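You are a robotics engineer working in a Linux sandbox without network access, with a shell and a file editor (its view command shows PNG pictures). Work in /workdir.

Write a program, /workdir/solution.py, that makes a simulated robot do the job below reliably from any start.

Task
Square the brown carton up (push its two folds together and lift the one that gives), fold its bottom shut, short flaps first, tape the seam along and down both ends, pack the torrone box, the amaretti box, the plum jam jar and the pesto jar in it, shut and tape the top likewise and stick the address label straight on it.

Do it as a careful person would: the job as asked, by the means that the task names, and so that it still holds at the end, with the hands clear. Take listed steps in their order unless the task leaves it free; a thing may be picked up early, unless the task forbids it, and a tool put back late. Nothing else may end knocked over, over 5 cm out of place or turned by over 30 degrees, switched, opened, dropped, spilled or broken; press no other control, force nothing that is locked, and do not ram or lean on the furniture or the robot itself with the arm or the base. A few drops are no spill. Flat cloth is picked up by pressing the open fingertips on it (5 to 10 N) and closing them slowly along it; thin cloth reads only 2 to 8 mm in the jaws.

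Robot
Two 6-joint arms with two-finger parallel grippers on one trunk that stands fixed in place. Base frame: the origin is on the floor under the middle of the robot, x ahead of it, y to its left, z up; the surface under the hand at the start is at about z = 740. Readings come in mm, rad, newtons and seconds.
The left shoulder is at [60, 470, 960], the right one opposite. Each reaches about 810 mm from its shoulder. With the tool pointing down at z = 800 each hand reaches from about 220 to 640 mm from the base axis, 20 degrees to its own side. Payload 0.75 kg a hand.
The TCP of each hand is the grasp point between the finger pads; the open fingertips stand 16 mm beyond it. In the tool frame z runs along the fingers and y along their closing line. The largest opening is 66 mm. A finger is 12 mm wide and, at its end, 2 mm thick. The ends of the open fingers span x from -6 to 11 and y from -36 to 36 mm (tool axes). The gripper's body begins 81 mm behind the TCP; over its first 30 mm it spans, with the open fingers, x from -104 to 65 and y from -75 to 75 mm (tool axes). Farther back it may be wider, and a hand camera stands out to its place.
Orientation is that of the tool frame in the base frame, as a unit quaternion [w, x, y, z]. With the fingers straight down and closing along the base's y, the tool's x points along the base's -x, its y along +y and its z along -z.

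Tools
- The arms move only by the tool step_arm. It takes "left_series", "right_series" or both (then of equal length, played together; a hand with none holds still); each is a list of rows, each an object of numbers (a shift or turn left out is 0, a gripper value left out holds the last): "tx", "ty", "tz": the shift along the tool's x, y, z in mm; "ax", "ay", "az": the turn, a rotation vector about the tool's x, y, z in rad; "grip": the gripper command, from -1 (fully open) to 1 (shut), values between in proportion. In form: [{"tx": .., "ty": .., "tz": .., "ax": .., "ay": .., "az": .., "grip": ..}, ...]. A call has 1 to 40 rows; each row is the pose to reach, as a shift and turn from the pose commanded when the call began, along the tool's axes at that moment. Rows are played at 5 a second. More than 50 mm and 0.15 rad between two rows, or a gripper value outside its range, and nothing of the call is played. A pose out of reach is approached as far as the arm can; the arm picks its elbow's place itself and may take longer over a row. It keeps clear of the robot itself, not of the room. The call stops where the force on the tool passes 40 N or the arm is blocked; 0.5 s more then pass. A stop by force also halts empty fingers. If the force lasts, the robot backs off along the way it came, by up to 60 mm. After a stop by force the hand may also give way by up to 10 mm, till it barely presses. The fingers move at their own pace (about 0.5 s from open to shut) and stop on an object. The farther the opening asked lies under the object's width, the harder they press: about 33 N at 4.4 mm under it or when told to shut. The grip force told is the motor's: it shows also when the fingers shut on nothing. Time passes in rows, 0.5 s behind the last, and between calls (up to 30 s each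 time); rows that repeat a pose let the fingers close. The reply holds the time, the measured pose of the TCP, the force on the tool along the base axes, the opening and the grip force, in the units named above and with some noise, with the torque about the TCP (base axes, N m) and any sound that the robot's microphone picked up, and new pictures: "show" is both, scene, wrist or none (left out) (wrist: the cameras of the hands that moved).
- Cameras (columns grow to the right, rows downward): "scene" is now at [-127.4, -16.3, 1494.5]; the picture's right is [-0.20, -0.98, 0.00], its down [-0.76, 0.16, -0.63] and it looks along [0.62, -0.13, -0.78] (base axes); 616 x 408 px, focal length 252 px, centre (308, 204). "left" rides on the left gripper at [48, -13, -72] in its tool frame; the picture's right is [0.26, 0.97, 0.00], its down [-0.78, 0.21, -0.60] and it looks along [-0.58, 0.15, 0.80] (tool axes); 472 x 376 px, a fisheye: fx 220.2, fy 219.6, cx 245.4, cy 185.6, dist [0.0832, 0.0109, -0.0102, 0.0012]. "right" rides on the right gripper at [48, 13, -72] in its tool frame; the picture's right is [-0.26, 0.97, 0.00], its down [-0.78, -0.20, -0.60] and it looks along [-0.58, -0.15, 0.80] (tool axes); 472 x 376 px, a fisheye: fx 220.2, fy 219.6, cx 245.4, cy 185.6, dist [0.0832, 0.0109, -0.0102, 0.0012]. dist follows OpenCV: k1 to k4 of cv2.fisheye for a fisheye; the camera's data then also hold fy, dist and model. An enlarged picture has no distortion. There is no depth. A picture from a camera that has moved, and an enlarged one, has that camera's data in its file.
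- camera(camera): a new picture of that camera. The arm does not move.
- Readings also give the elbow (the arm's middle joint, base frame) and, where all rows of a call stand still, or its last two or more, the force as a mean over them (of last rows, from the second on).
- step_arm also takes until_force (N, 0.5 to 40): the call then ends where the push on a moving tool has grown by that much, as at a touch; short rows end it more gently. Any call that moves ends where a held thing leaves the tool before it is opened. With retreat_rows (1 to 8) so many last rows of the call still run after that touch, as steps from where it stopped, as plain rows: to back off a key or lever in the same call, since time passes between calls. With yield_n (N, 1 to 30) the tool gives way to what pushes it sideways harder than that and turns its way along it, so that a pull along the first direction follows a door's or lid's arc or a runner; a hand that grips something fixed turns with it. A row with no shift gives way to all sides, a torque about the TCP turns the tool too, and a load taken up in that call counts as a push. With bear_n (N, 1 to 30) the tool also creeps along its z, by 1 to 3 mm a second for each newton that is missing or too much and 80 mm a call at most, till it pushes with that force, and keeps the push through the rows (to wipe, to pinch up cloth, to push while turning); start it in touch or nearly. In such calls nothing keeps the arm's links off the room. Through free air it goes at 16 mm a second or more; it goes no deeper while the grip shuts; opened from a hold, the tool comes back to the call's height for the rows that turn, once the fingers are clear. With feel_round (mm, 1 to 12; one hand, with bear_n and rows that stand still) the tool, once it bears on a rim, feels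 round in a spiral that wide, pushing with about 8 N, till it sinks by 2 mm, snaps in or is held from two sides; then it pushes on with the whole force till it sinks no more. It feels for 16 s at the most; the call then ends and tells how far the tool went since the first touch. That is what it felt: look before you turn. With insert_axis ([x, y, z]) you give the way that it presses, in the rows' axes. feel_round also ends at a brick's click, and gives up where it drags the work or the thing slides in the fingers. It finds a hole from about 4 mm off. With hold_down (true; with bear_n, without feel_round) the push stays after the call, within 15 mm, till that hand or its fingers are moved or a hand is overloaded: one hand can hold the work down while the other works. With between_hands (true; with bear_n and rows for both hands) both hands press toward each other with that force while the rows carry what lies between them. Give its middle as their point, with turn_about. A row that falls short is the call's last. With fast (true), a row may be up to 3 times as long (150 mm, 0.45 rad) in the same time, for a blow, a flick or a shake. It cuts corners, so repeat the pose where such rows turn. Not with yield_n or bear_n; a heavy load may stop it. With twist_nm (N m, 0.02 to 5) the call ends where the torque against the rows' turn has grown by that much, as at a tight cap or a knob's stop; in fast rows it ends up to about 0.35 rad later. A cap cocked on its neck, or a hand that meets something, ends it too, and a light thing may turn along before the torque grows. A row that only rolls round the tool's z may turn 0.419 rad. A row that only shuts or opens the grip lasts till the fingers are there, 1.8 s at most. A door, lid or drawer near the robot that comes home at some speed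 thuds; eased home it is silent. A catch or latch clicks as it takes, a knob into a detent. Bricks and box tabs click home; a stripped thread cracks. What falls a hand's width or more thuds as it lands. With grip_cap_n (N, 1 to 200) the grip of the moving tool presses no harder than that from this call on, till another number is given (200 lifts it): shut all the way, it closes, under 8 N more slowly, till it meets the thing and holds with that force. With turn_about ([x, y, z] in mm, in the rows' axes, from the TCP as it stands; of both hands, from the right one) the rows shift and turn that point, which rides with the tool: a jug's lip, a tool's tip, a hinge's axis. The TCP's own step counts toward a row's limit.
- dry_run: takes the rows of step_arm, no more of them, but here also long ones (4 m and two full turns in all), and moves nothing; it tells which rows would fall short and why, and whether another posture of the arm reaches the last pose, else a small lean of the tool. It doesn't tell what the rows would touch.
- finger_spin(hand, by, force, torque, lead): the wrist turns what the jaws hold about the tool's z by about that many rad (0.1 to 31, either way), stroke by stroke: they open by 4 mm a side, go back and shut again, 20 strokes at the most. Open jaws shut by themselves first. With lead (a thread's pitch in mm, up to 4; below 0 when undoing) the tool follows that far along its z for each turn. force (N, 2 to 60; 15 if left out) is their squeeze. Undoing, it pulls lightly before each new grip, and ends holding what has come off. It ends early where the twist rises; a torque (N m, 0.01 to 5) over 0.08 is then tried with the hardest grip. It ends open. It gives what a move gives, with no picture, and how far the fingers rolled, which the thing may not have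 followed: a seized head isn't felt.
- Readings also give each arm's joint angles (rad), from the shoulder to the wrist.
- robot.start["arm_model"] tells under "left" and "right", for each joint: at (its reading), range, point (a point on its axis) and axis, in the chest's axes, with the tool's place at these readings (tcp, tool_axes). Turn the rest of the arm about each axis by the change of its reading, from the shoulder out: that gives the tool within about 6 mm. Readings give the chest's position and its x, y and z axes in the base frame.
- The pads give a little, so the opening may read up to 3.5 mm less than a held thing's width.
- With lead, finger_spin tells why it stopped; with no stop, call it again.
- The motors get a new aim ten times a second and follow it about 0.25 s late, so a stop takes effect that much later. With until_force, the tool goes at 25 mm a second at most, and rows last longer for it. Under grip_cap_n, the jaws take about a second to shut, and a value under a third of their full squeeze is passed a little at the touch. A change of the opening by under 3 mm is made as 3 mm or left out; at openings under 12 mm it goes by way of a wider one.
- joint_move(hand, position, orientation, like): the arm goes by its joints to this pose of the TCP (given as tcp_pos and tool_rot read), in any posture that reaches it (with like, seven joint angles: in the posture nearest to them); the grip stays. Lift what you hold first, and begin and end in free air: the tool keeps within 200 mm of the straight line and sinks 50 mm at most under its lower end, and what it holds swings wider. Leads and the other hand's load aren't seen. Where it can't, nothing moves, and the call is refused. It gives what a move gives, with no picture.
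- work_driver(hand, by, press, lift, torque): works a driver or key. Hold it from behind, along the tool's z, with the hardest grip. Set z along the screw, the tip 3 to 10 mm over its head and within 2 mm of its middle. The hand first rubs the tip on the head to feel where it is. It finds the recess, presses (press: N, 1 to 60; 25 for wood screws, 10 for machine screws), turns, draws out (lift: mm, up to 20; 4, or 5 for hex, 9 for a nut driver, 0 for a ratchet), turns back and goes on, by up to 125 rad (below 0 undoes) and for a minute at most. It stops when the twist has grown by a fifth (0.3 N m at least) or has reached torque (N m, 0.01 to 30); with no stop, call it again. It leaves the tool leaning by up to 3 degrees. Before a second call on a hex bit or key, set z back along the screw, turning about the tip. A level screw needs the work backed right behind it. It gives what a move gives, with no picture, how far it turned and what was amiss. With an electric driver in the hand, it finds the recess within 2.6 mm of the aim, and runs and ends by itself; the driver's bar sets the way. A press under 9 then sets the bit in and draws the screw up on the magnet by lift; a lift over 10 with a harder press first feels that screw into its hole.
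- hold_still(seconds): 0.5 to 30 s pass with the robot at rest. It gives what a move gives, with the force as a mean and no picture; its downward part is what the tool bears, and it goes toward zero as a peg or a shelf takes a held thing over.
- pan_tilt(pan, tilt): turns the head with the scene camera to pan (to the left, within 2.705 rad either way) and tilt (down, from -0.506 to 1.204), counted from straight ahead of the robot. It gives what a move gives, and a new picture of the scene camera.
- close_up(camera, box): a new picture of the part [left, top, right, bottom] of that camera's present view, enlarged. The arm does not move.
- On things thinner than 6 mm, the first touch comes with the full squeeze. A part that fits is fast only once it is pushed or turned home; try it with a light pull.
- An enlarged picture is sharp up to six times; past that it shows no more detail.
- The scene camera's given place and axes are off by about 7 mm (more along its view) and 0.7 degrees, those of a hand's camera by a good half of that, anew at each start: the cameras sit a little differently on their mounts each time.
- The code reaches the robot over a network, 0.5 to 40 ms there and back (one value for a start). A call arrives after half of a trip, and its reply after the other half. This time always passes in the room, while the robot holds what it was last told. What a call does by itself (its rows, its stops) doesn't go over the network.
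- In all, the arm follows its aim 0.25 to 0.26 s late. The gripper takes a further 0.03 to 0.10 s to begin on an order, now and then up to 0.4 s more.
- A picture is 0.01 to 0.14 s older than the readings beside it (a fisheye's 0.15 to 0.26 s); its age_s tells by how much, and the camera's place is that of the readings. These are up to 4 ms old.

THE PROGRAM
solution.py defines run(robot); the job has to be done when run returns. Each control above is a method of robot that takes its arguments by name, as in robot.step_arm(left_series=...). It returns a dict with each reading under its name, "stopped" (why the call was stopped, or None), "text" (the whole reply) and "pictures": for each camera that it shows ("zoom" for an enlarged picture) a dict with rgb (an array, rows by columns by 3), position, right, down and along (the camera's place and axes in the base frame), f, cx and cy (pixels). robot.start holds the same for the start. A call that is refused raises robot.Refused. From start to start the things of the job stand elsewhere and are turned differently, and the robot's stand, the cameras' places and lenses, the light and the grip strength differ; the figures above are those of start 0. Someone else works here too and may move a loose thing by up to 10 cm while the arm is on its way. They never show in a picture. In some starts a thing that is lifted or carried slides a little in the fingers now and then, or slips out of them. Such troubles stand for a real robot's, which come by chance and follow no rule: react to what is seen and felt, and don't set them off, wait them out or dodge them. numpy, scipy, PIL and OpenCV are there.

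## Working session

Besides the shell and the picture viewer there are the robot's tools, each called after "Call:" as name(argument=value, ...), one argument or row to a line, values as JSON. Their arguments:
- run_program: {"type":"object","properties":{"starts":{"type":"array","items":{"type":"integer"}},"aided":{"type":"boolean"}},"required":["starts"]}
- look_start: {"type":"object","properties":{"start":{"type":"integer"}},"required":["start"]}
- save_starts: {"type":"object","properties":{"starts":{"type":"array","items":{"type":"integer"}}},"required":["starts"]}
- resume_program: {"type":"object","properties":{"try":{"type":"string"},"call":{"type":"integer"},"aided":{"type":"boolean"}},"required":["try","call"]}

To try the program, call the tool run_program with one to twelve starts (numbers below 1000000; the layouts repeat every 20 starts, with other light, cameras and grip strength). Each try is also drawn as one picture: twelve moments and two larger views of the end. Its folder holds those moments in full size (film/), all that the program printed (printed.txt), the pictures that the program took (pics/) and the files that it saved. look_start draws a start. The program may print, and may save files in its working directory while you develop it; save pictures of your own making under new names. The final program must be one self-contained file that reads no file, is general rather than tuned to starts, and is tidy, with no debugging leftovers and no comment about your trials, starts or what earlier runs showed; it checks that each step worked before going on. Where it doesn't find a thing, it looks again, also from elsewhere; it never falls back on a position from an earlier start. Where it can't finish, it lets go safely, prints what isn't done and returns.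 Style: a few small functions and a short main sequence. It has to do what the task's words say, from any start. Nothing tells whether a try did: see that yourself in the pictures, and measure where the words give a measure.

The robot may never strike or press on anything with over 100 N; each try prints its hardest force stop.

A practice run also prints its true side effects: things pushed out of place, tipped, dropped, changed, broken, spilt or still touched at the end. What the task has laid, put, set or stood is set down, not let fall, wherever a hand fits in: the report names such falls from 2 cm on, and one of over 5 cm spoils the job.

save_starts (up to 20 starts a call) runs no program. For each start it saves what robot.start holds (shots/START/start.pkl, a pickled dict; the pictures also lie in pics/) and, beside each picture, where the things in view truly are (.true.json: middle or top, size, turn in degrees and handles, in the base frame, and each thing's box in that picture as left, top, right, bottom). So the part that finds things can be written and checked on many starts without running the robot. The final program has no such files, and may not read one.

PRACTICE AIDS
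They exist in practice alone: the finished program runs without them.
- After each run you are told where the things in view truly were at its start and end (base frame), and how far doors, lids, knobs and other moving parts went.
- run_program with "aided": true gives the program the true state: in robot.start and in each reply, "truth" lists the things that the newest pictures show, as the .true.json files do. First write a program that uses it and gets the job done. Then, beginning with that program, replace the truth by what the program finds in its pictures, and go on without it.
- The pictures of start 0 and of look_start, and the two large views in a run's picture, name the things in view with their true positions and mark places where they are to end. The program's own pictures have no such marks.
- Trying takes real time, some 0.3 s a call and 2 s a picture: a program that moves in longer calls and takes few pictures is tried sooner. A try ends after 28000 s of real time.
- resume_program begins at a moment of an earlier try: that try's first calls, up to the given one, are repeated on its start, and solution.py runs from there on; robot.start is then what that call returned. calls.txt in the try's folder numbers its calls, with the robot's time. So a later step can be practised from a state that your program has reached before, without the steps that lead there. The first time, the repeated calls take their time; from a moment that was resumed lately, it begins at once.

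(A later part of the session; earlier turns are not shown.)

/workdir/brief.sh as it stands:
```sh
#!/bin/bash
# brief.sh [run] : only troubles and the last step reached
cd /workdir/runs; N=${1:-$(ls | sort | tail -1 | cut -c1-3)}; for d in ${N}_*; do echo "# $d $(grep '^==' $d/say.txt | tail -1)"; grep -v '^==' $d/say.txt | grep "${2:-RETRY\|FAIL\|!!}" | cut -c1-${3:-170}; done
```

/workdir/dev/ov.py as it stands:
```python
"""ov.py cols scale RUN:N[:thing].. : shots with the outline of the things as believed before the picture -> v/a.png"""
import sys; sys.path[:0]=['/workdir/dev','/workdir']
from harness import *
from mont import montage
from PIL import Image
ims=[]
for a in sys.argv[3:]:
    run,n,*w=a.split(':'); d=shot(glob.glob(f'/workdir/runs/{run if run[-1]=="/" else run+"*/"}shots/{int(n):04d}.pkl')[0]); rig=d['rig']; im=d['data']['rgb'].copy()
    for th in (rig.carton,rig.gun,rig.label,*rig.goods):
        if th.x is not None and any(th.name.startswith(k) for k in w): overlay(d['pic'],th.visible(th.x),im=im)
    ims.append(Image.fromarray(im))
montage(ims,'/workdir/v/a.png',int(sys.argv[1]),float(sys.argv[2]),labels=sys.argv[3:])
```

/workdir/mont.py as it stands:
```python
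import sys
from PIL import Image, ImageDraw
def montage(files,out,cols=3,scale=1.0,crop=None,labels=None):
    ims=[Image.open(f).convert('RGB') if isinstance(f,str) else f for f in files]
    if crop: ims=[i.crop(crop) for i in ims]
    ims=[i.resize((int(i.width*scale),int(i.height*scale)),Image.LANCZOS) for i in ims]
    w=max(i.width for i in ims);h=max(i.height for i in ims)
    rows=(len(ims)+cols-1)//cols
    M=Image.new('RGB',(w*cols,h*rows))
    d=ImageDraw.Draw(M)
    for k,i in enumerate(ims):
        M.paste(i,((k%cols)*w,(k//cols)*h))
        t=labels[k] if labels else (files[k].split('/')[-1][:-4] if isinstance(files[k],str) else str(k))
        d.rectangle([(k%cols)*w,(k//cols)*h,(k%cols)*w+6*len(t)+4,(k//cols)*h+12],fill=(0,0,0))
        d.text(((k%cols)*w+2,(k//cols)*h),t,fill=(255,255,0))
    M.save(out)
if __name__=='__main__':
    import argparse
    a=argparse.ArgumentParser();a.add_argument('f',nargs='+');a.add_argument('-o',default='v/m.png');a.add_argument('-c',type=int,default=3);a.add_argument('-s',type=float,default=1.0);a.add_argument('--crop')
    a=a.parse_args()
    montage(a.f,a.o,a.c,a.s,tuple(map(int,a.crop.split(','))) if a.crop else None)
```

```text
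truly, at the end (base frame, mm): brown carton middle [360.0, -98.0, 742.0], turned -73.0 degrees; torrone box middle [586.0, 458.0, 755.0], turned -180.0 degrees; brown carton inside top [312.0, -112.0, 823.0], turned -73.0 degrees; amaretti box middle [520.0, 127.0, 758.0], turned -88.0 degrees; plum jam jar middle [419.0, 104.0, 770.0], turned 80.0 degrees; pesto jar middle [322.0, 118.0, 770.0], turned 150.0 degrees; address label middle [607.0, 115.0, 815.0], turned -98.0 degrees; red tape gun middle [486.0, -558.0, 769.0], turned 14.0 degrees; brown carton right bottom flap middle [327.0, -311.0, 745.0], turned to -0.0 degrees (shut 90.0, open 0.0); brown carton back bottom flap middle [313.0, -279.0, 751.0], turned to 0.0 degrees (shut 90.0, open 0.0); brown carton back wall middle [405.0, -251.0, 751.0], turned to 178.0 degrees (shut 90.0, open 0.0); brown carton back top flap middle [498.0, -224.0, 751.0], turned to 0.0 degrees (shut 90.0, open 0.0)
truly, parts that move: brown carton left bottom flap turns from 90 (shut) to 0 (open) degrees: 0 at the start, 0 to 0 on the way, 0 at the end; brown carton front bottom flap turns from 90 (shut) to 0 (open) degrees: 0 at the start, 0 to 0 on the way, 0 at the end; brown carton left wall turns from 90 (shut) to 0 (open) degrees: 2 at the start, 2 to 2 on the way, 2 at the end; brown carton left top flap turns from 90 (shut) to 0 (open) degrees: 0 at the start, 0 to 0 on the way, 0 at the end; brown carton back bottom flap turns from 90 (shut) to 0 (open) degrees: 0 at the start, 0 to 0 on the way, 0 at the end; brown carton back wall turns from 90 (shut) to 0 (open) degrees: 178 at the start, 178 to 178 on the way, 178 at the end; brown carton front top flap turns from 90 (shut) to 0 (open) degrees: 0 at the start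, 0 to 0 on the way, 0 at the end; brown carton back top flap turns from 90 (shut) to 0 (open) degrees: 0 at the start, 0 to 0 on the way, 0 at the end

start 7: the program ran to its end; ended at 1026 s after 784 calls; force stops 0; side effects: none; picture: runs/088_start7/film.png
truly, at the start (base frame, mm): brown carton middle [445.0, -120.0, 742.0], turned -90.0 degrees; torrone box middle [485.0, 195.0, 755.0], turned 174.0 degrees; brown carton inside top [395.0, -120.0, 823.0], turned -90.0 degrees; amaretti box middle [493.0, 90.0, 758.0], turned -89.0 degrees; plum jam jar middle [405.0, 52.0, 770.0], turned 145.0 degrees; pesto jar middle [337.0, 182.0, 770.0], turned -23.0 degrees; address label middle [605.0, 90.0, 815.0], turned -90.0 degrees; brown carton left bottom flap middle [353.0, -85.0, 748.0], turned to 0.0 degrees (shut 90.0, open 0.0); brown carton left wall middle [445.0, -85.0, 748.0], turned to 2.0 degrees (shut 90.0, open 0.0); brown carton front bottom flap middle [349.0, -120.0, 742.0], turned to 0.0 degrees (shut 90.0, open 0.0); label feeder middle [631.0, 90.0, 777.0], turned -90.0 degrees; brown carton back bottom flap middle [349.0, -280.0, 751.0], turned to 0.0 degrees (shut 90.0, open 0.0); brown carton left top flap middle [537.0, -85.0, 748.0], turned to 0.0 degrees (shut 90.0, open 0.0); brown carton front top flap middle [541.0, -120.0, 742.0], turned to 0.0 degrees (shut 90.0, open 0.0); brown carton back wall middle [445.0, -280.0, 751.0], turned to 178.0 degrees (shut 90.0, open 0.0)
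truly, at the end (base frame, mm): brown carton middle [441.0, 29.0, 797.0], turned -87.0 degrees; amaretti box middle [359.0, 104.0, 765.0], turned 3.0 degrees; plum jam jar middle [401.0, 21.0, 774.0], turned -132.0 degrees; pesto jar middle [325.0, 15.0, 774.0], turned -24.0 degrees; address label middle [605.0, 90.0, 815.0], turned -90.0 degrees; red tape gun middle [476.0, -589.0, 769.0], turned 18.0 degrees; brown carton left wall middle [354.0, 138.0, 797.0], turned to 87.6 degrees (shut 90.0, open 0.0); brown carton left top flap middle [357.0, 98.0, 851.0], turned to 87.3 degrees (shut 90.0, open 0.0); brown carton right wall middle [365.0, -95.0, 797.0], turned to 87.6 degrees (shut 90.0, open 0.0)
truly, parts that move: brown carton left bottom flap turns from 90 (shut) to 0 (open) degrees: 0 at the start, 0 to 159.8 on the way, 89.8 at the end; brown carton left wall turns from 90 (shut) to 0 (open) degrees: 2 at the start, 2 to 135 on the way, 87.6 at the end; brown carton front bottom flap turns from 90 (shut) to 0 (open) degrees: 0 at the start, 0 to 90.5 on the way, 90.1 at the end; brown carton back bottom flap turns from 90 (shut) to 0 (open) degrees: 0 at the start, 0 to 90.6 on the way, 90.1 at the end; brown carton left top flap turns from 90 (shut) to 0 (open) degrees: 0 at the start, -110.2 to 143.8 on the way, 87.3 at the end; brown carton front top flap turns from 90 (shut) to 0 (open) degrees: 0 at the start, -106.3 to 1.6 on the way, -63.1 at the end; brown carton back wall turns from 90 (shut) to 0 (open) degrees: 178 at the start, 45 to 178 on the way, 92.4 at the end; brown carton back top flap turns from 90 (shut) to 0 (open) degrees: 0 at the start, -108.3 to 3.9 on the way, -64.5 at the end

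start 11: the program ran to its end; ended at 1039 s after 698 calls; force stops 0; side effects: none; picture: runs/088_start11/film.png
truly, at the start (base frame, mm): brown carton middle [328.0, -267.0, 742.0], turned -74.0 degrees; torrone box middle [367.0, -11.0, 755.0], turned -99.0 degrees; brown carton inside top [280.0, -280.0, 823.0], turned -74.0 degrees; amaretti box middle [261.0, 157.0, 758.0], turned 171.0 degrees; plum jam jar middle [226.0, -59.0, 770.0], turned -86.0 degrees; pesto jar middle [222.0, 56.0, 770.0], turned -177.0 degrees; address label middle [500.0, 86.0, 815.0], turned -103.0 degrees; label feeder middle [526.0, 80.0, 777.0], turned -103.0 degrees; brown carton left top flap middle [407.0, -208.0, 748.0], turned to 0.0 degrees (shut 90.0, open 0.0); brown carton left wall middle [318.0, -233.0, 748.0], turned to 2.0 degrees (shut 90.0, open 0.0); brown carton left bottom flap middle [229.0, -258.0, 748.0], turned to 0.0 degrees (shut 90.0, open 0.0); brown carton front top flap middle [421.0, -240.0, 742.0], turned to 0.0 degrees (shut 90.0, open 0.0); brown carton front bottom flap middle [235.0, -293.0, 742.0], turned to 0.0 degrees (shut 90.0, open 0.0); brown carton back wall middle [372.0, -420.0, 751.0], turned to 178.0 degrees (shut 90.0, open 0.0); brown carton back top flap middle [464.0, -394.0, 751.0], turned to 0.0 degrees (shut 90.0, open 0.0); brown carton back bottom flap middle [279.0, -447.0, 751.0], turned to 0.0 degrees (shut 90.0, open 0.0)
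truly, at the end (base frame, mm): brown carton middle [278.0, -249.0, 876.0], turned -53.0 degrees; torrone box middle [419.0, 343.0, 755.0], turned 179.0 degrees; brown carton inside top [344.0, -199.0, 926.0], turned -53.0 degrees; amaretti box middle [585.0, 343.0, 758.0], turned 179.0 degrees; plum jam jar middle [251.0, 345.0, 770.0], turned -86.0 degrees; pesto jar middle [581.0, 254.0, 770.0], turned -178.0 degrees; address label middle [500.0, 86.0, 815.0], turned -103.0 degrees; brown carton right wall middle [416.0, -295.0, 876.0], turned to 87.6 degrees (shut 90.0, open 0.0); brown carton right bottom flap middle [394.0, -263.0, 919.0], turned to 103.8 degrees (shut 90.0, open 0.0); brown carton front bottom flap middle [311.0, -224.0, 932.0], turned to 90.3 degrees (shut 90.0, open 0.0); brown carton back bottom flap middle [380.0, -180.0, 932.0], turned to 90.6 degrees (shut 90.0, open 0.0); brown carton right top flap middle [416.0, -295.0, 784.0], turned to 0.0 degrees (shut 90.0, open 0.0); red tape gun middle [489.0, -655.0, 769.0], turned 2.0 degrees; brown carton back wall middle [413.0, -155.0, 876.0], turned to 92.4 degrees (shut 90.0, open 0.0); brown carton front top flap middle [279.0, -248.0, 780.0], turned to 0.8 degrees (shut 90.0, open 0.0); brown carton left bottom flap middle [298.0, -142.0, 924.0], turned to 96.4 degrees (shut 90.0, open 0.0)
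truly, parts that move: brown carton left top flap turns from 90 (shut) to 0 (open) degrees: 0 at the start, 0 to 0 on the way, -0 at the end; brown carton left wall turns from 90 (shut) to 0 (open) degrees: 2 at the start, 2 to 135 on the way, 87.6 at the end; brown carton left bottom flap turns from 90 (shut) to 0 (open) degrees: 0 at the start, 0 to 158.7 on the way, 96.4 at the end; brown carton front top flap turns from 90 (shut) to 0 (open) degrees: 0 at the start, -0.2 to 1.1 on the way, 0.8 at the end; brown carton front bottom flap turns from 90 (shut) to 0 (open) degrees: 0 at the start, -1.7 to 90.4 on the way, 90.3 at the end; brown carton back wall turns from 90 (shut) to 0 (open) degrees: 178 at the start, 45 to 178 on the way, 92.4 at the end; brown carton back top flap turns from 90 (shut) to 0 (open) degrees: 0 at the start, -0.5 to 2 on the way, -0.1 at the end; brown carton back bottom flap turns from 90 (shut) to 0 (open) degrees: 0 at the start, -1.7 to 90.6 on the way, 90.6 at the end

start 13: the program ran to its end; ended at 798 s after 568 calls; force stops 0; side effects: none; picture: runs/088_start13/film.png
truly, at the start (base frame, mm): brown carton middle [339.0, -158.0, 742.0], turned -62.0 degrees; torrone box middle [405.0, 184.0, 755.0], turned 159.0 degrees; brown carton inside top [295.0, -181.0, 823.0], turned -62.0 degrees; amaretti box middle [462.0, 63.0, 758.0], turned -50.0 degrees; plum jam jar middle [272.0, 34.0, 770.0], turned -87.0 degrees; pesto jar middle [263.0, 126.0, 770.0], turned -68.0 degrees; address label middle [577.0, 69.0, 815.0], turned -84.0 degrees; brown carton back wall middle [414.0, -299.0, 751.0], turned to 178.0 degrees (shut 90.0, open 0.0); brown carton back bottom flap middle [329.0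, -344.0, 751.0], turned to 0.0 degrees (shut 90.0, open 0.0); brown carton back top flap middle [499.0, -254.0, 751.0], turned to 0.0 degrees (shut 90.0, open 0.0); brown carton left wall middle [322.0, -127.0, 748.0], turned to 2.0 degrees (shut 90.0, open 0.0); brown carton front bottom flap middle [254.0, -203.0, 742.0], turned to 0.0 degrees (shut 90.0, open 0.0); brown carton front top flap middle [424.0, -113.0, 742.0], turned to 0.0 degrees (shut 90.0, open 0.0); brown carton left bottom flap middle [241.0, -171.0, 748.0], turned to 0.0 degrees (shut 90.0, open 0.0); brown carton left top flap middle [404.0, -83.0, 748.0], turned to 0.0 degrees (shut 90.0, open 0.0); red tape gun middle [414.0, -512.0, 769.0], turned 29.0 degrees
truly, at the end (base frame, mm): brown carton middle [262.0, -248.0, 876.0], turned -58.0 degrees; torrone box middle [578.0, 445.0, 755.0], turned 180.0 degrees; brown carton inside top [331.0, -204.0, 926.0], turned -58.0 degrees; amaretti box middle [427.0, 446.0, 758.0], turned 0.0 degrees; plum jam jar middle [581.0, 354.0, 770.0], turned -83.0 degrees; pesto jar middle [305.0, 443.0, 770.0], turned -68.0 degrees; address label middle [577.0, 69.0, 815.0], turned -84.0 degrees; brown carton right wall middle [396.0, -305.0, 876.0], turned to 87.6 degrees (shut 90.0, open 0.0); brown carton right bottom flap middle [376.0, -271.0, 921.0], turned to 99.5 degrees (shut 90.0, open 0.0); brown carton front bottom flap middle [297.0, -226.0, 932.0], turned to 90.4 degrees (shut 90.0, open 0.0); brown carton back bottom flap middle [370.0, -187.0, 932.0], turned to 90.5 degrees (shut 90.0, open 0.0); brown carton right top flap middle [396.0, -305.0, 784.0], turned to -0.0 degrees (shut 90.0, open 0.0); red tape gun middle [463.0, -587.0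, 769.0], turned 17.0 degrees; brown carton back wall middle [404.0, -165.0, 876.0], turned to 92.4 degrees (shut 90.0, open 0.0); brown carton left bottom flap middle [291.0, -143.0, 922.0], turned to 98.6 degrees (shut 90.0, open 0.0); brown carton front top flap middle [263.0, -248.0, 780.0], turned to 0.5 degrees (shut 90.0, open 0.0)
truly, parts that move: brown carton back wall turns from 90 (shut) to 0 (open) degrees: 178 at the start, 45 to 178 on the way, 92.4 at the end; brown carton back bottom flap turns from 90 (shut) to 0 (open) degrees: 0 at the start, 0 to 90.5 on the way, 90.5 at the end; brown carton back top flap turns from 90 (shut) to 0 (open) degrees: 0 at the start, 0 to 2.6 on the way, 0.1 at the end; brown carton left wall turns from 90 (shut) to 0 (open) degrees: 2 at the start, 2 to 135 on the way, 87.6 at the end; brown carton front bottom flap turns from 90 (shut) to 0 (open) degrees: 0 at the start, 0 to 90.5 on the way, 90.4 at the end; brown carton front top flap turns from 90 (shut) to 0 (open) degrees: 0 at the start, 0 to 1.5 on the way, 0.5 at the end; brown carton left bottom flap turns from 90 (shut) to 0 (open) degrees: 0 at the start, 0 to 162 on the way, 98.6 at the end; brown carton left top flap turns from 90 (shut) to 0 (open) degrees: 0 at the start, 0 to 0 on the way, -0 at the end

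start 14: the program ran to its end; ended at 1224 s after 873 calls; force stops 0; side effects: none; picture: runs/088_start14/film.png
truly, at the start (base frame, mm): brown carton middle [395.0, -20.0, 742.0], turned -90.0 degrees; torrone box middle [360.0, 195.0, 755.0], turned -89.0 degrees; brown carton inside top [345.0, -20.0, 823.0], turned -90.0 degrees; amaretti box middle [443.0, 190.0, 758.0], turned -89.0 degrees; plum jam jar middle [271.0, 140.0, 770.0], turned -75.0 degrees; pesto jar middle [370.0, 320.0, 770.0], turned 120.0 degrees; address label middle [555.0, 190.0, 815.0], turned -90.0 degrees; brown carton left bottom flap middle [303.0, 15.0, 748.0], turned to 0.0 degrees (shut 90.0, open 0.0); brown carton front bottom flap middle [299.0, -20.0, 742.0], turned to 0.0 degrees (shut 90.0, open 0.0); brown carton back bottom flap middle [299.0, -180.0, 751.0], turned to 0.0 degrees (shut 90.0, open 0.0); brown carton left wall middle [395.0, 15.0, 748.0], turned to 2.0 degrees (shut 90.0, open 0.0); brown carton back wall middle [395.0, -180.0, 751.0], turned to 178.0 degrees (shut 90.0, open 0.0); brown carton left top flap middle [487.0, 15.0, 748.0], turned to 0.0 degrees (shut 90.0, open 0.0); brown carton front top flap middle [491.0, -20.0, 742.0], turned to 0.0 degrees (shut 90.0, open 0.0); label feeder middle [581.0, 190.0, 777.0], turned -90.0 degrees; brown carton back top flap middle [491.0, -180.0, 751.0], turned to 0.0 degrees (shut 90.0, open 0.0)
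truly, at the end (base frame, mm): brown carton middle [411.0, 22.0, 797.0], turned -87.0 degrees; pesto jar middle [291.0, 7.0, 773.0], turned 123.0 degrees; address label middle [373.0, 16.0, 855.0], turned -176.0 degrees; red tape gun middle [418.0, -396.0, 769.0], turned 9.0 degrees; brown carton left wall middle [323.0, 131.0, 797.0], turned to 87.7 degrees (shut 90.0, open 0.0); label feeder middle [581.0, 190.0, 777.0], turned -90.0 degrees; brown carton left top flap middle [327.0, 90.0, 849.0], turned to 90.0 degrees (shut 90.0, open 0.0); brown carton right wall middle [336.0, -102.0, 797.0], turned to 87.7 degrees (shut 90.0, open 0.0)
truly, parts that move: brown carton left bottom flap turns from 90 (shut) to 0 (open) degrees: 0 at the start, 0 to 162 on the way, 89.7 at the end; brown carton front bottom flap turns from 90 (shut) to 0 (open) degrees: 0 at the start, 0 to 90.5 on the way, 90 at the end; brown carton back bottom flap turns from 90 (shut) to 0 (open) degrees: 0 at the start, 0 to 90.5 on the way, 90 at the end; brown carton left wall turns from 90 (shut) to 0 (open) degrees: 2 at the start, 2 to 135 on the way, 87.7 at the end; brown carton back wall turns from 90 (shut) to 0 (open) degrees: 178 at the start, 45 to 178 on the way, 92.3 at the end; brown carton left top flap turns from 90 (shut) to 0 (open) degrees: 0 at the start, -109 to 143.6 on the way, 90 at the end; brown carton front top flap turns from 90 (shut) to 0 (open) degrees: 0 at the start, -106.1 to 90.3 on the way, 90.3 at the end; brown carton back top flap turns from 90 (shut) to 0 (open) degrees: 0 at the start, -103.7 to 90.4 on the way, 90.2 at the end

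start 15: the program ran to its end; ended at 1712 s after 1156 calls; force stops 0; side effects: none; picture: runs/088_start15/film.png
truly, at the start (base frame, mm): brown carton middle [424.0, -119.0, 742.0], turned -94.0 degrees; torrone box middle [618.0, 194.0, 755.0], turned -11.0 degrees; brown carton inside top [374.0, -116.0, 823.0], turned -94.0 degrees; amaretti box middle [468.0, 131.0, 758.0], turned -84.0 degrees; plum jam jar middle [358.0, 101.0, 770.0], turned -87.0 degrees; pesto jar middle [365.0, 257.0, 770.0], turned -32.0 degrees; address label middle [592.0, 60.0, 815.0], turned -103.0 degrees; brown carton left bottom flap middle [334.0, -78.0, 748.0], turned to 0.0 degrees (shut 90.0, open 0.0); brown carton front bottom flap middle [328.0, -112.0, 742.0], turned to 0.0 degrees (shut 90.0, open 0.0); brown carton left wall middle [426.0, -84.0, 748.0], turned to 2.0 degrees (shut 90.0, open 0.0); brown carton back bottom flap middle [316.0, -272.0, 751.0], turned to 0.0 degrees (shut 90.0, open 0.0); brown carton back wall middle [412.0, -279.0, 751.0], turned to 178.0 degrees (shut 90.0, open 0.0); brown carton left top flap middle [519.0, -91.0, 748.0], turned to 0.0 degrees (shut 90.0, open 0.0); brown carton front top flap middle [520.0, -126.0, 742.0], turned to 0.0 degrees (shut 90.0, open 0.0); label feeder middle [617.0, 55.0, 777.0], turned -103.0 degrees; brown carton back top flap middle [508.0, -286.0, 751.0], turned to 0.0 degrees (shut 90.0, open 0.0)
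truly, at the end (base frame, mm): brown carton middle [438.0, -158.0, 797.0], turned -57.0 degrees; pesto jar middle [341.0, -229.0, 773.0], turned 1.0 degrees; address label middle [592.0, 60.0, 815.0], turned -103.0 degrees; brown carton right top flap middle [411.0, -270.0, 848.0], turned to 92.2 degrees (shut 90.0, open 0.0); brown carton right wall middle [435.0, -303.0, 797.0], turned to 87.7 degrees (shut 90.0, open 0.0); brown carton back top flap middle [339.0, -230.0, 853.0], turned to 90.1 degrees (shut 90.0, open 0.0); brown carton back wall middle [304.0, -252.0, 797.0], turned to 92.3 degrees (shut 90.0, open 0.0); red tape gun middle [522.0, -627.0, 769.0], turned 19.0 degrees; brown carton front top flap middle [404.0, -180.0, 853.0], turned to 90.3 degrees (shut 90.0, open 0.0); brown carton left top flap middle [331.0, -140.0, 849.0], turned to 90.0 degrees (shut 90.0, open 0.0); brown carton front bottom flap middle [404.0, -180.0, 742.0], turned to 90.0 degrees (shut 90.0, open 0.0); brown carton left wall middle [308.0, -107.0, 797.0], turned to 87.7 degrees (shut 90.0, open 0.0)
truly, parts that move: brown carton left bottom flap turns from 90 (shut) to 0 (open) degrees: 0 at the start, 0 to 164.3 on the way, 89.7 at the end; brown carton front bottom flap turns from 90 (shut) to 0 (open) degrees: 0 at the start, 0 to 90.5 on the way, 90 at the end; brown carton left wall turns from 90 (shut) to 0 (open) degrees: 2 at the start, 2 to 135 on the way, 87.7 at the end; brown carton back bottom flap turns from 90 (shut) to 0 (open) degrees: 0 at the start, 0 to 90.6 on the way, 90 at the end; brown carton back wall turns from 90 (shut) to 0 (open) degrees: 178 at the start, 45 to 178 on the way, 92.3 at the end; brown carton left top flap turns from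 90 (shut) to 0 (open) degrees: 0 at the start, -108 to 143.8 on the way, 90 at the end; brown carton front top flap turns from 90 (shut) to 0 (open) degrees: 0 at the start, -103.7 to 90.3 on the way, 90.3 at the end; brown carton back top flap turns from 90 (shut) to 0 (open) degrees: 0 at the start, -107.5 to 90.3 on the way, 90.1 at the end

start 17: the program ran to its end; ended at 573 s after 469 calls; force stops 0; side effects: none; picture: runs/088_start17/film.png
truly, at the start (base frame, mm): brown carton middle [345.0, -170.0, 742.0], turned -90.0 degrees; torrone box middle [310.0, 45.0, 755.0], turned -89.0 degrees; brown carton inside top [295.0, -170.0, 823.0], turned -90.0 degrees; amaretti box middle [393.0, 40.0, 758.0], turned -89.0 degrees; plum jam jar middle [223.0, 106.0, 770.0], turned 140.0 degrees; pesto jar middle [308.0, 180.0, 770.0], turned 1.0 degrees; address label middle [505.0, 40.0, 815.0], turned -90.0 degrees; brown carton left wall middle [345.0, -135.0, 748.0], turned to 2.0 degrees (shut 90.0, open 0.0); brown carton left bottom flap middle [253.0, -135.0, 748.0], turned to 0.0 degrees (shut 90.0, open 0.0); brown carton front bottom flap middle [249.0, -170.0, 742.0], turned to 0.0 degrees (shut 90.0, open 0.0); brown carton left top flap middle [437.0, -135.0, 748.0], turned to 0.0 degrees (shut 90.0, open 0.0); label feeder middle [531.0, 40.0, 777.0], turned -90.0 degrees; brown carton front top flap middle [441.0, -170.0, 742.0], turned to 0.0 degrees (shut 90.0, open 0.0); brown carton back wall middle [345.0, -330.0, 751.0], turned to 178.0 degrees (shut 90.0, open 0.0); brown carton back bottom flap middle [249.0, -330.0, 751.0], turned to 0.0 degrees (shut 90.0, open 0.0); brown carton back top flap middle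 [441.0, -330.0, 751.0], turned to 0.0 degrees (shut 90.0, open 0.0)
truly, at the end (base frame, mm): brown carton middle [267.0, -248.0, 876.0], turned -57.0 degrees; torrone box middle [580.0, 394.0, 755.0], turned 0.0 degrees; amaretti box middle [419.0, 396.0, 758.0], turned 0.0 degrees; plum jam jar middle [581.0, 305.0, 770.0], turned 135.0 degrees; pesto jar middle [255.0, 398.0, 770.0], turned 1.0 degrees; address label middle [505.0, 40.0, 815.0], turned -90.0 degrees; brown carton right bottom flap middle [380.0, -271.0, 922.0], turned to 99.3 degrees (shut 90.0, open 0.0); brown carton right wall middle [400.0, -305.0, 876.0], turned to 87.6 degrees (shut 90.0, open 0.0); brown carton front bottom flap middle [294.0, -231.0, 956.0], turned to 53.3 degrees (shut 90.0, open 0.0); red tape gun middle [333.0, -535.0, 767.0], turned 47.0 degrees; brown carton back bottom flap middle [381.0, -183.0, 956.0], turned to 53.3 degrees (shut 90.0, open 0.0); brown carton right top flap middle [400.0, -305.0, 784.0], turned to 0.0 degrees (shut 90.0, open 0.0); brown carton back wall middle [408.0, -166.0, 876.0], turned to 92.4 degrees (shut 90.0, open 0.0); brown carton left bottom flap middle [295.0, -143.0, 922.0], turned to 98.4 degrees (shut 90.0, open 0.0); brown carton front top flap middle [267.0, -248.0, 780.0], turned to -0.0 degrees (shut 90.0, open 0.0); brown carton back top flap middle [408.0, -166.0, 780.0], turned to -0.1 degrees (shut 90.0, open 0.0)
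truly, parts that move: brown carton left wall turns from 90 (shut) to 0 (open) degrees: 2 at the start, 2 to 135 on the way, 87.6 at the end; brown carton left bottom flap turns from 90 (shut) to 0 (open) degrees: 0 at the start, 0 to 161.6 on the way, 98.4 at the end; brown carton front bottom flap turns from 90 (shut) to 0 (open) degrees: 0 at the start, 0 to 90.5 on the way, 53.3 at the end; brown carton left top flap turns from 90 (shut) to 0 (open) degrees: 0 at the start, 0 to 0 on the way, 0 at the end; brown carton front top flap turns from 90 (shut) to 0 (open) degrees: 0 at the start, -0.3 to 0.8 on the way, -0 at the end; brown carton back wall turns from 90 (shut) to 0 (open) degrees: 178 at the start, 45 to 178 on the way, 92.4 at the end; brown carton back bottom flap turns from 90 (shut) to 0 (open) degrees: 0 at the start, 0 to 90.5 on the way, 53.3 at the end; brown carton back top flap turns from 90 (shut) to 0 (open) degrees: 0 at the start, -0.1 to 2.9 on the way, -0.1 at the end

start 2: the program ran to its end; ended at 184 s after 202 calls; force stops 0; side effects: none; picture: runs/088_start2/film.png
truly, at the start (base frame, mm): brown carton middle [387.0, -164.0, 742.0], turned -61.0 degrees; torrone box middle [315.0, 50.0, 755.0], turned -90.0 degrees; brown carton inside top [343.0, -187.0, 823.0], turned -61.0 degrees; amaretti box middle [397.0, 77.0, 758.0], turned -88.0 degrees; plum jam jar middle [237.0, -7.0, 770.0], turned 7.0 degrees; pesto jar middle [225.0, 67.0, 770.0], turned -88.0 degrees; address label middle [498.0, 108.0, 815.0], turned -82.0 degrees; label feeder middle [524.0, 111.0, 777.0], turned -82.0 degrees; brown carton left bottom flap middle [289.0, -177.0, 748.0], turned to 0.0 degrees (shut 90.0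, open 0.0); brown carton left wall middle [370.0, -133.0, 748.0], turned to 2.0 degrees (shut 90.0, open 0.0); brown carton left top flap middle [451.0, -89.0, 748.0], turned to 0.0 degrees (shut 90.0, open 0.0); brown carton front bottom flap middle [302.0, -210.0, 742.0], turned to 0.0 degrees (shut 90.0, open 0.0); brown carton front top flap middle [471.0, -117.0, 742.0], turned to 0.0 degrees (shut 90.0, open 0.0); brown carton back bottom flap middle [379.0, -350.0, 751.0], turned to 0.0 degrees (shut 90.0, open 0.0); brown carton back wall middle [464.0, -304.0, 751.0], turned to 178.0 degrees (shut 90.0, open 0.0); brown carton back top flap middle [548.0, -258.0, 751.0], turned to 0.0 degrees (shut 90.0, open 0.0)
truly, at the end (base frame, mm): brown carton middle [387.0, -164.0, 742.0], turned -61.0 degrees; torrone box middle [315.0, 50.0, 755.0], turned -90.0 degrees; brown carton inside top [343.0, -187.0, 823.0], turned -61.0 degrees; amaretti box middle [397.0, 77.0, 758.0], turned -88.0 degrees; plum jam jar middle [237.0, -7.0, 770.0], turned 7.0 degrees; pesto jar middle [225.0, 67.0, 770.0], turned -88.0 degrees; address label middle [498.0, 108.0, 815.0], turned -82.0 degrees; red tape gun middle [456.0, -547.0, 769.0], turned 31.0 degrees; brown carton back bottom flap middle [379.0, -350.0, 751.0], turned to 0.0 degrees (shut 90.0, open 0.0); brown carton back wall middle [464.0, -304.0, 751.0], turned to 178.0 degrees (shut 90.0, open 0.0); brown carton back top flap middle [548.0, -258.0, 751.0], turned to 0.0 degrees (shut 90.0, open 0.0); brown carton front bottom flap middle [302.0, -210.0, 742.0], turned to 0.0 degrees (shut 90.0, open 0.0); brown carton left bottom flap middle [289.0, -177.0, 748.0], turned to 0.0 degrees (shut 90.0, open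 0.0); brown carton left wall middle [370.0, -133.0, 748.0], turned to 2.0 degrees (shut 90.0, open 0.0)
truly, parts that move: brown carton left bottom flap turns from 90 (shut) to 0 (open) degrees: 0 at the start, 0 to 0 on the way, 0 at the end; brown carton left wall turns from 90 (shut) to 0 (open) degrees: 2 at the start, 2 to 2 on the way, 2 at the end; brown carton left top flap turns from 90 (shut) to 0 (open) degrees: 0 at the start, 0 to 0 on the way, 0 at the end; brown carton front bottom flap turns from 90 (shut) to 0 (open) degrees: 0 at the start, 0 to 0 on the way, 0 at the end; brown carton front top flap turns from 90 (shut) to 0 (open) degrees: 0 at the start, 0 to 0 on the way, 0 at the end; brown carton back bottom flap turns from 90 (shut) to 0 (open) degrees: 0 at the start, 0 to 0 on the way, 0 at the end; brown carton back wall turns from 90 (shut) to 0 (open) degrees: 178 at the start, 178 to 178 on the way, 178 at the end; brown carton back top flap turns from 90 (shut) to 0 (open) degrees: 0 at the start, 0 to 0 on the way, 0 at the end

start 8: the program ran to its end; ended at 1022 s after 702 calls; force stops 0; side effects: none; picture: runs/088_start8/film.png
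truly, at the start (base frame, mm): brown carton middle [345.0, -170.0, 742.0], turned -90.0 degrees; torrone box middle [272.0, 0.0, 755.0], turned -12.0 degrees; brown carton inside top [295.0, -170.0, 823.0], turned -90.0 degrees; amaretti box middle [393.0, 40.0, 758.0], turned -89.0 degrees; plum jam jar middle [376.0, 163.0, 770.0], turned -15.0 degrees; pesto jar middle [238.0, 108.0, 770.0], turned -164.0 degrees; address label middle [505.0, 40.0, 815.0], turned -90.0 degrees; brown carton left wall middle [345.0, -135.0, 748.0], turned to 2.0 degrees (shut 90.0, open 0.0); brown carton left top flap middle [437.0, -135.0, 748.0], turned to 0.0 degrees (shut 90.0, open 0.0); brown carton front top flap middle [441.0, -170.0, 742.0], turned to 0.0 degrees (shut 90.0, open 0.0); brown carton back wall middle [345.0, -330.0, 751.0], turned to 178.0 degrees (shut 90.0, open 0.0); brown carton left bottom flap middle [253.0, -135.0, 748.0], turned to 0.0 degrees (shut 90.0, open 0.0); brown carton back top flap middle [441.0, -330.0, 751.0], turned to 0.0 degrees (shut 90.0, open 0.0); brown carton front bottom flap middle [249.0, -170.0, 742.0], turned to 0.0 degrees (shut 90.0, open 0.0); brown carton back bottom flap middle [249.0, -330.0, 751.0], turned to 0.0 degrees (shut 90.0, open 0.0); label feeder middle [531.0, 40.0, 777.0], turned -90.0 degrees
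truly, at the end (base frame, mm): brown carton middle [279.0, -252.0, 876.0], turned -52.0 degrees; torrone box middle [574.0, 405.0, 755.0], turned 1.0 degrees; brown carton inside top [344.0, -202.0, 926.0], turned -52.0 degrees; amaretti box middle [428.0, 387.0, 758.0], turned 0.0 degrees; plum jam jar middle [246.0, 387.0, 770.0], turned -21.0 degrees; pesto jar middle [577.0, 313.0, 770.0], turned -169.0 degrees; address label middle [505.0, 40.0, 815.0], turned -90.0 degrees; brown carton right bottom flap middle [394.0, -265.0, 920.0], turned to 101.9 degrees (shut 90.0, open 0.0); brown carton right wall middle [417.0, -297.0, 876.0], turned to 87.6 degrees (shut 90.0, open 0.0); brown carton front bottom flap middle [311.0, -227.0, 932.0], turned to 90.3 degrees (shut 90.0, open 0.0); brown carton back bottom flap middle [380.0, -182.0, 932.0], turned to 90.6 degrees (shut 90.0, open 0.0); brown carton right top flap middle [417.0, -297.0, 784.0], turned to 0.0 degrees (shut 90.0, open 0.0); red tape gun middle [464.0, -645.0, 769.0], turned 16.0 degrees; brown carton back wall middle [412.0, -157.0, 876.0], turned to 92.4 degrees (shut 90.0, open 0.0); brown carton left bottom flap middle [298.0, -145.0, 924.0], turned to 96.4 degrees (shut 90.0, open 0.0); brown carton front top flap middle [279.0, -251.0, 780.0], turned to 1.0 degrees (shut 90.0, open 0.0)
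truly, parts that move: brown carton left wall turns from 90 (shut) to 0 (open) degrees: 2 at the start, 2 to 135 on the way, 87.6 at the end; brown carton left top flap turns from 90 (shut) to 0 (open) degrees: 0 at the start, 0 to 0 on the way, -0 at the end; brown carton front top flap turns from 90 (shut) to 0 (open) degrees: 0 at the start, -0.4 to 1.8 on the way, 1 at the end; brown carton back wall turns from 90 (shut) to 0 (open) degrees: 178 at the start, 45 to 178 on the way, 92.4 at the end; brown carton left bottom flap turns from 90 (shut) to 0 (open) degrees: 0 at the start, 0 to 158.6 on the way, 96.4 at the end; brown carton back top flap turns from 90 (shut) to 0 (open) degrees: 0 at the start, -0.4 to 3 on the way, -0.3 at the end; brown carton front bottom flap turns from 90 (shut) to 0 (open) degrees: 0 at the start, -0.7 to 90.4 on the way, 90.3 at the end; brown carton back bottom flap turns from 90 (shut) to 0 (open) degrees: 0 at the start, -0.9 to 90.6 on the way, 90.6 at the end
```

```bash
cd /workdir; ./brief.sh 088 "RETRY\|FAIL\|!!\|tape \[\|tape [0-9]\|label " 150
```

```text
# 088_start0 == 23 call 1103 t 1618 real 1810
   RETRY 145 'the torrone box was moved') set_aside:1651 move_to:1571 carry:1545 take:1528
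   tape 464 [14 10 29 0 18 40 0 59]
   tape 806 []
   RETRY 806 'the taped flaps have sprung open') tape_seam:1906 ct:119 check_tape:1844
   tape 878 []
   RETRY 878 'the taped flaps have sprung open') tape_seam:1906 ct:119 check_tape:1844
   tape 953 []
   RETRY 953 'the taped flaps have sprung open') tape_seam:1906 ct:119 check_tape:1844
   tape 1030 [20 10 20 0 28 41 0 44]
   label [39.1  2.2 -0.2] 1.0
# 088_start1 == 18 call 696 t 926 real 1034
  !! stopped 204 stopped in row 2 (left hand): the held thing left the tool; the comman
   RETRY 204 'a move was stopped (stopped in row 2 (left hand): the held thing left the tool; the command set_aside:1651 move_to:1571 carry:1549 reach
  !! stopped 284 stopped in row 5 (right hand): the held thing left the tool; the comma
   tape 451 [49 13 26 0 32 19 0 68]
   RETRY 699 'the right arm cannot reach its work') fold_long_flaps:1465 bend:1448 travel:982
   RETRY 710 'the right arm cannot reach its work') fold_long_flaps:1465 bend:1448 travel:982
   RETRY 721 'the right arm cannot reach its work') fold_long_flaps:1465 bend:1448 travel:982
   RETRY 732 'the right arm cannot reach its work') fold_long_flaps:1465 bend:1448 travel:982
FAIL 19 Trouble('the right arm cannot reach its work') call 739 @insist:2023 fold_long_flaps:1465 bend:1448 travel:982 check:26
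# 088_start11 == 7 call 350 t 423 real 522
  !! stopped 274 stopped in row 3 (right hand): the held thing left the tool; the comma
   tape 441 [2 0]
   RETRY 441 'a stretch of the tape is missing') tape_seam:1906 ct:119 check_tape:1855
   tape 526 []
   RETRY 526 'the taped flaps have sprung open') tape_seam:1906 ct:119 check_tape:1844
   tape 599 []
   RETRY 599 'the taped flaps have sprung open') tape_seam:1906 ct:119 check_tape:1844
   tape 691 []
   RETRY 691 'the taped flaps have sprung open') tape_seam:1906 ct:119 check_tape:1844
FAIL 8 Trouble('the taped flaps have sprung open') call 697 @insist:2023 tape_seam:1906 ct:119 check_tape:1844 check:26
# 088_start13 == 7 call 365 t 453 real 533
  !! stopped 291 stopped in row 3 (right hand): the held thing left the tool; the comma
   RETRY 388 'the tape gun was moved') tape_seam:1876 take_gun:1778 take:1528
  !! stopped 409 stopped in row 5 (right hand): the held thing left the tool; the comma
   RETRY 409 'a move was stopped (stopped in row 5 (right hand): the held thing left the tool; the comman tape_seam:1876 take_gun:1780 play:868 recove
   tape 487 []
   RETRY 487 'the taped flaps have sprung open') tape_seam:1906 ct:119 check_tape:1844
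   tape 561 []
   RETRY 561 'the taped flaps have sprung open') tape_seam:1906 ct:119 check_tape:1844
FAIL 8 Trouble('the taped flaps have sprung open') call 567 @insist:2023 tape_seam:1906 ct:119 check_tape:1844 check:26
# 088_start14 == 23 call 873 t 1224 real 1382
   tape 439 [19 16 19 0 13 21 0 58]
   tape 786 [13 21 16 0 12 24 0 46]
   label [44.4 -1.3  0.4] 0.7040816326530612
# 088_start15 == 19 call 835 t 1148 real 1290
  !! stopped 280 stopped in row 11 (right hand): the held thing left the tool; the comm
   tape 440 [42 36 1 0]
   RETRY 440 'a stretch of the tape is missing') tape_seam:1906 ct:119 check_tape:1855
  !! stopped 475 stopped in row 12 (right hand): the held thing left the tool; the comm
   RETRY 475 'a move was stopped (stopped in row 12 (right hand): the held thing left the tool; the comma tape_seam:1876 take_gun:1780 play:868 recove
   tape 559 [41 35 8 0 30 29 0 67]
   RETRY 801 'a hand is held up') fold_long_flaps:1465 bend:1451 reach:892
   tape 923 []
   RETRY 923 'the taped flaps have sprung open') tape_seam:1906 ct:119 check_tape:1844
   tape 1000 []
   RETRY 1000 'the taped flaps have sprung open') tape_seam:1906 ct:119 check_tape:1844
   tape 1077 []
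   RETRY 1077 'the taped flaps have sprung open') tape_seam:1906 ct:119 check_tape:1844
   tape 1149 []
   RETRY 1149 'the taped flaps have sprung open') tape_seam:1906 ct:119 check_tape:1844
FAIL 20 Trouble('the taped flaps have sprung open') call 1155 @insist:2023 tape_seam:1906 ct:119 check_tape:1844 check:26
# 088_start17 == 7 call 353 t 433 real 536
  !! stopped 280 stopped in row 4 (right hand): the held thing left the tool; the comma
  !! stopped 387 stopped in row 17 (right hand): the held thing left the tool; the comm
   RETRY 387 'a move was stopped (stopped in row 17 (right hand): the held thing left the tool; the comma tape_seam:1876 take_gun:1784 play:868 recove
   RETRY 414 'the tape gun was moved') tape_seam:1876 take_gun:1778 take:1528
   RETRY 438 'the tape gun is not to be seen') tape_seam:1876 take_gun:1774 find:1078
   RETRY 462 'the tape gun is not to be seen') tape_seam:1876 take_gun:1774 find:1078
FAIL 8 Trouble('the tape gun is not to be seen') call 468 @insist:2023 tape_seam:1876 take_gun:1774 find:1078 check:26
# 088_start2 == 0 call 96 t 106 real 115
   RETRY 120 'the pesto jar is not to be seen') find_things:1180 find:1078
   RETRY 145 'the pesto jar is not to be seen') find_things:1180 find:1078
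   RETRY 170 'the pesto jar is not to be seen') find_things:1180 find:1078
   RETRY 195 'the pesto jar is not to be seen') find_things:1180 find:1078
FAIL 1 Trouble('the pesto jar is not to be seen') call 201 @insist:2023 find_things:1180 find:1078 check:26
# 088_start4 == 19 call 827 t 1117 real 1228
  !! stopped 391 stopped in row 13 (right hand): the held thing left the tool; the comm
   RETRY 391 'a move was stopped (stopped in row 13 (right hand): the held thing left the tool; the comma tape_seam:1876 take_gun:1780 play:868 recove
   tape 474 [14 17 19 0 12 49 0 63]
  !! stopped 572 stopped in row 5 (left hand): the held thing left the tool; the comman
   RETRY 572 'a move was stopped (stopped in row 5 (left hand): the held thing left the tool; the command pack:1681 carry:1548 play:868 recover:882
  !! stopped 683 stopped in row 7 (left hand): the held thing left the tool; the comman
   RETRY 683 'a move was stopped (stopped in row 7 (left hand): the held thing left the tool; the command pack:1681 carry:1548 play:868 recover:882
  !! stopped 742 stopped in row 6 (left hand): the held thing left the tool; the comman
   RETRY 742 'a move was stopped (stopped in row 6 (left hand): the held thing left the tool; the command pack:1681 carry:1548 play:868 recover:882
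   tape 909 []
   RETRY 909 'the taped flaps have sprung open') tape_seam:1906 ct:119 check_tape:1844
   tape 984 []
   RETRY 984 'the taped flaps have sprung open') tape_seam:1906 ct:119 check_tape:1844
   tape 1057 []
   RETRY 1057 'the taped flaps have sprung open') tape_seam:1906 ct:119 check_tape:1844
   tape 1132 []
   RETRY 1132 'the taped flaps have sprung open') tape_seam:1906 ct:119 check_tape:1844
FAIL 20 Trouble('the taped flaps have sprung open') call 1138 @insist:2023 tape_seam:1906 ct:119 check_tape:1844 check:26
# 088_start5 == 1 call 109 t 104 real 136
   RETRY 158 'there is no room for the fingers beside the amaretti box') set_aside:1648 draw_out:1598
   RETRY 165 'there is no room for the fingers beside the amaretti box') set_aside:1648 draw_out:1598
   RETRY 172 'there is no room for the fingers beside the amaretti box') set_aside:1648 draw_out:1598
   RETRY 179 'there is no room for the fingers beside the amaretti box') set_aside:1648 draw_out:1598
   RETRY 185 'there is no room for the fingers beside the amaretti box') make_room:1656 insist:2023 set_aside:1648 draw_out:1598
   RETRY 193 'there is no room for the fingers beside the amaretti box') set_aside:1648 draw_out:1598
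   RETRY 200 'there is no room for the fingers beside the amaretti box') set_aside:1648 draw_out:1598
   RETRY 207 'there is no room for the fingers beside the amaretti box') set_aside:1648 draw_out:1598
   RETRY 214 'there is no room for the fingers beside the amaretti box') set_aside:1648 draw_out:1598
   RETRY 220 'there is no room for the fingers beside the amaretti box') make_room:1656 insist:2023 set_aside:1648 draw_out:1598
   RETRY 228 'there is no room for the fingers beside the amaretti box') set_aside:1648 draw_out:1598
   RETRY 235 'there is no room for the fingers beside the amaretti box') set_aside:1648 draw_out:1598
   RETRY 242 'there is no room for the fingers beside the amaretti box') set_aside:1648 draw_out:1598
   RETRY 249 'there is no room for the fingers beside the amaretti box') set_aside:1648 draw_out:1598
   RETRY 255 'there is no room for the fingers beside the amaretti box') make_room:1656 insist:2023 set_aside:1648 draw_out:1598
   RETRY 263 'there is no room for the fingers beside the amaretti box') set_aside:1648 draw_out:1598
   RETRY 270 'there is no room for the fingers beside the amaretti box') set_aside:1648 draw_out:1598
   RETRY 277 'there is no room for the fingers beside the amaretti box') set_aside:1648 draw_out:1598
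   RETRY 284 'there is no room for the fingers beside the amaretti box') set_aside:1648 draw_out:1598
   RETRY 290 'there is no room for the fingers beside the amaretti box') make_room:1656 insist:2023 set_aside:1648 draw_out:1598
FAIL 2 Trouble('there is no room for the fingers beside the amaretti box') call 296 @insist:2023 make_room:1656 insist:2023 set_aside:1648 draw_out:15
# 088_start7 == 18 call 740 t 968 real 1071
  !! stopped 237 stopped in row 6 (left hand): the held thing left the tool; the comman
   RETRY 237 'a move was stopped (stopped in row 6 (left hand): the held thing left the tool; the command set_aside:1651 move_to:1571 carry:1549 reach
  !! stopped 320 stopped in row 12 (right hand): the held thing left the tool; the comm
  !! stopped 424 stopped in row 11 (right hand): the held thing left the tool; the comm
   RETRY 424 'a move was stopped (stopped in row 11 (right hand): the held thing left the tool; the comma tape_seam:1876 take_gun:1780 play:868 recove
   tape 505 [14 21 35 0 21 54 0 48]
   RETRY 743 'the right arm cannot reach its work') fold_long_flaps:1465 bend:1448 travel:982
   RETRY 754 'the right arm cannot reach its work') fold_long_flaps:1465 bend:1448 travel:982
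   RETRY 765 'the right arm cannot reach its work') fold_long_flaps:1465 bend:1448 travel:982
   RETRY 776 'the right arm cannot reach its work') fold_long_flaps:1465 bend:1448 travel:982
FAIL 19 Trouble('the right arm cannot reach its work') call 783 @insist:2023 fold_long_flaps:1465 bend:1448 travel:982 check:26
# 088_start8 == 7 call 372 t 443 real 543
   tape 458 []
   RETRY 458 'the taped flaps have sprung open') tape_seam:1906 ct:119 check_tape:1844
   tape 534 []
   RETRY 534 'the taped flaps have sprung open') tape_seam:1906 ct:119 check_tape:1844
   tape 608 []
   RETRY 608 'the taped flaps have sprung open') tape_seam:1906 ct:119 check_tape:1844
   tape 695 []
   RETRY 695 'the taped flaps have sprung open') tape_seam:1906 ct:119 check_tape:1844
FAIL 8 Trouble('the taped flaps have sprung open') call 701 @insist:2023 tape_seam:1906 ct:119 check_tape:1844 check:26
```

```bash
cd /workdir
ls runs/088_start11/shots | awk -F. '$1>428 && $1<445' | tr '\n' ' '; ls runs/088_start15/shots | awk -F. '($1>428 && $1<445)||($1>548&&$1<562)' | tr '\n' ' '; ls runs/088_start17/shots | awk -F. '$1>380 && $1<445' | tr '\n' ' '; ls runs/088_start2/shots | awk -F. '$1>96 && $1<125' | tr '\n' ' '
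```

```text
0429.pkl 0436.pkl 0437.pkl 0440.pkl 0435.pkl 0436.pkl 0439.pkl 0554.pkl 0555.pkl 0558.pkl 0560.pkl 0394.pkl 0395.pkl 0396.pkl 0397.pkl 0398.pkl 0399.pkl 0400.pkl 0401.pkl 0402.pkl 0405.pkl 0407.pkl 0409.pkl 0414.pkl 0421.pkl 0422.pkl 0423.pkl 0424.pkl 0425.pkl 0426.pkl 0427.pkl 0428.pkl 0429.pkl 0430.pkl 0433.pkl 0435.pkl 0437.pkl 0097.pkl 0098.pkl 0099.pkl 0100.pkl 0101.pkl 0102.pkl 0103.pkl 0104.pkl 0105.pkl 0106.pkl 0107.pkl 0108.pkl 0109.pkl 0110.pkl 0111.pkl 0112.pkl 0113.pkl 0114.pkl 0117.pkl 0119.pkl 
```

```bash
cd /workdir && python3 dev/ov.py 4 0.62 088_start11/:437 088_start11/:440 088_start15/:436 088_start15/:439 088_start15/:555 088_start15/:558 088_start17/:394 088_start17/:395:tape 088_start17/:409 088_start17/:414 088_start2/:111 088_start2/:117
```

```text
(no output)
```

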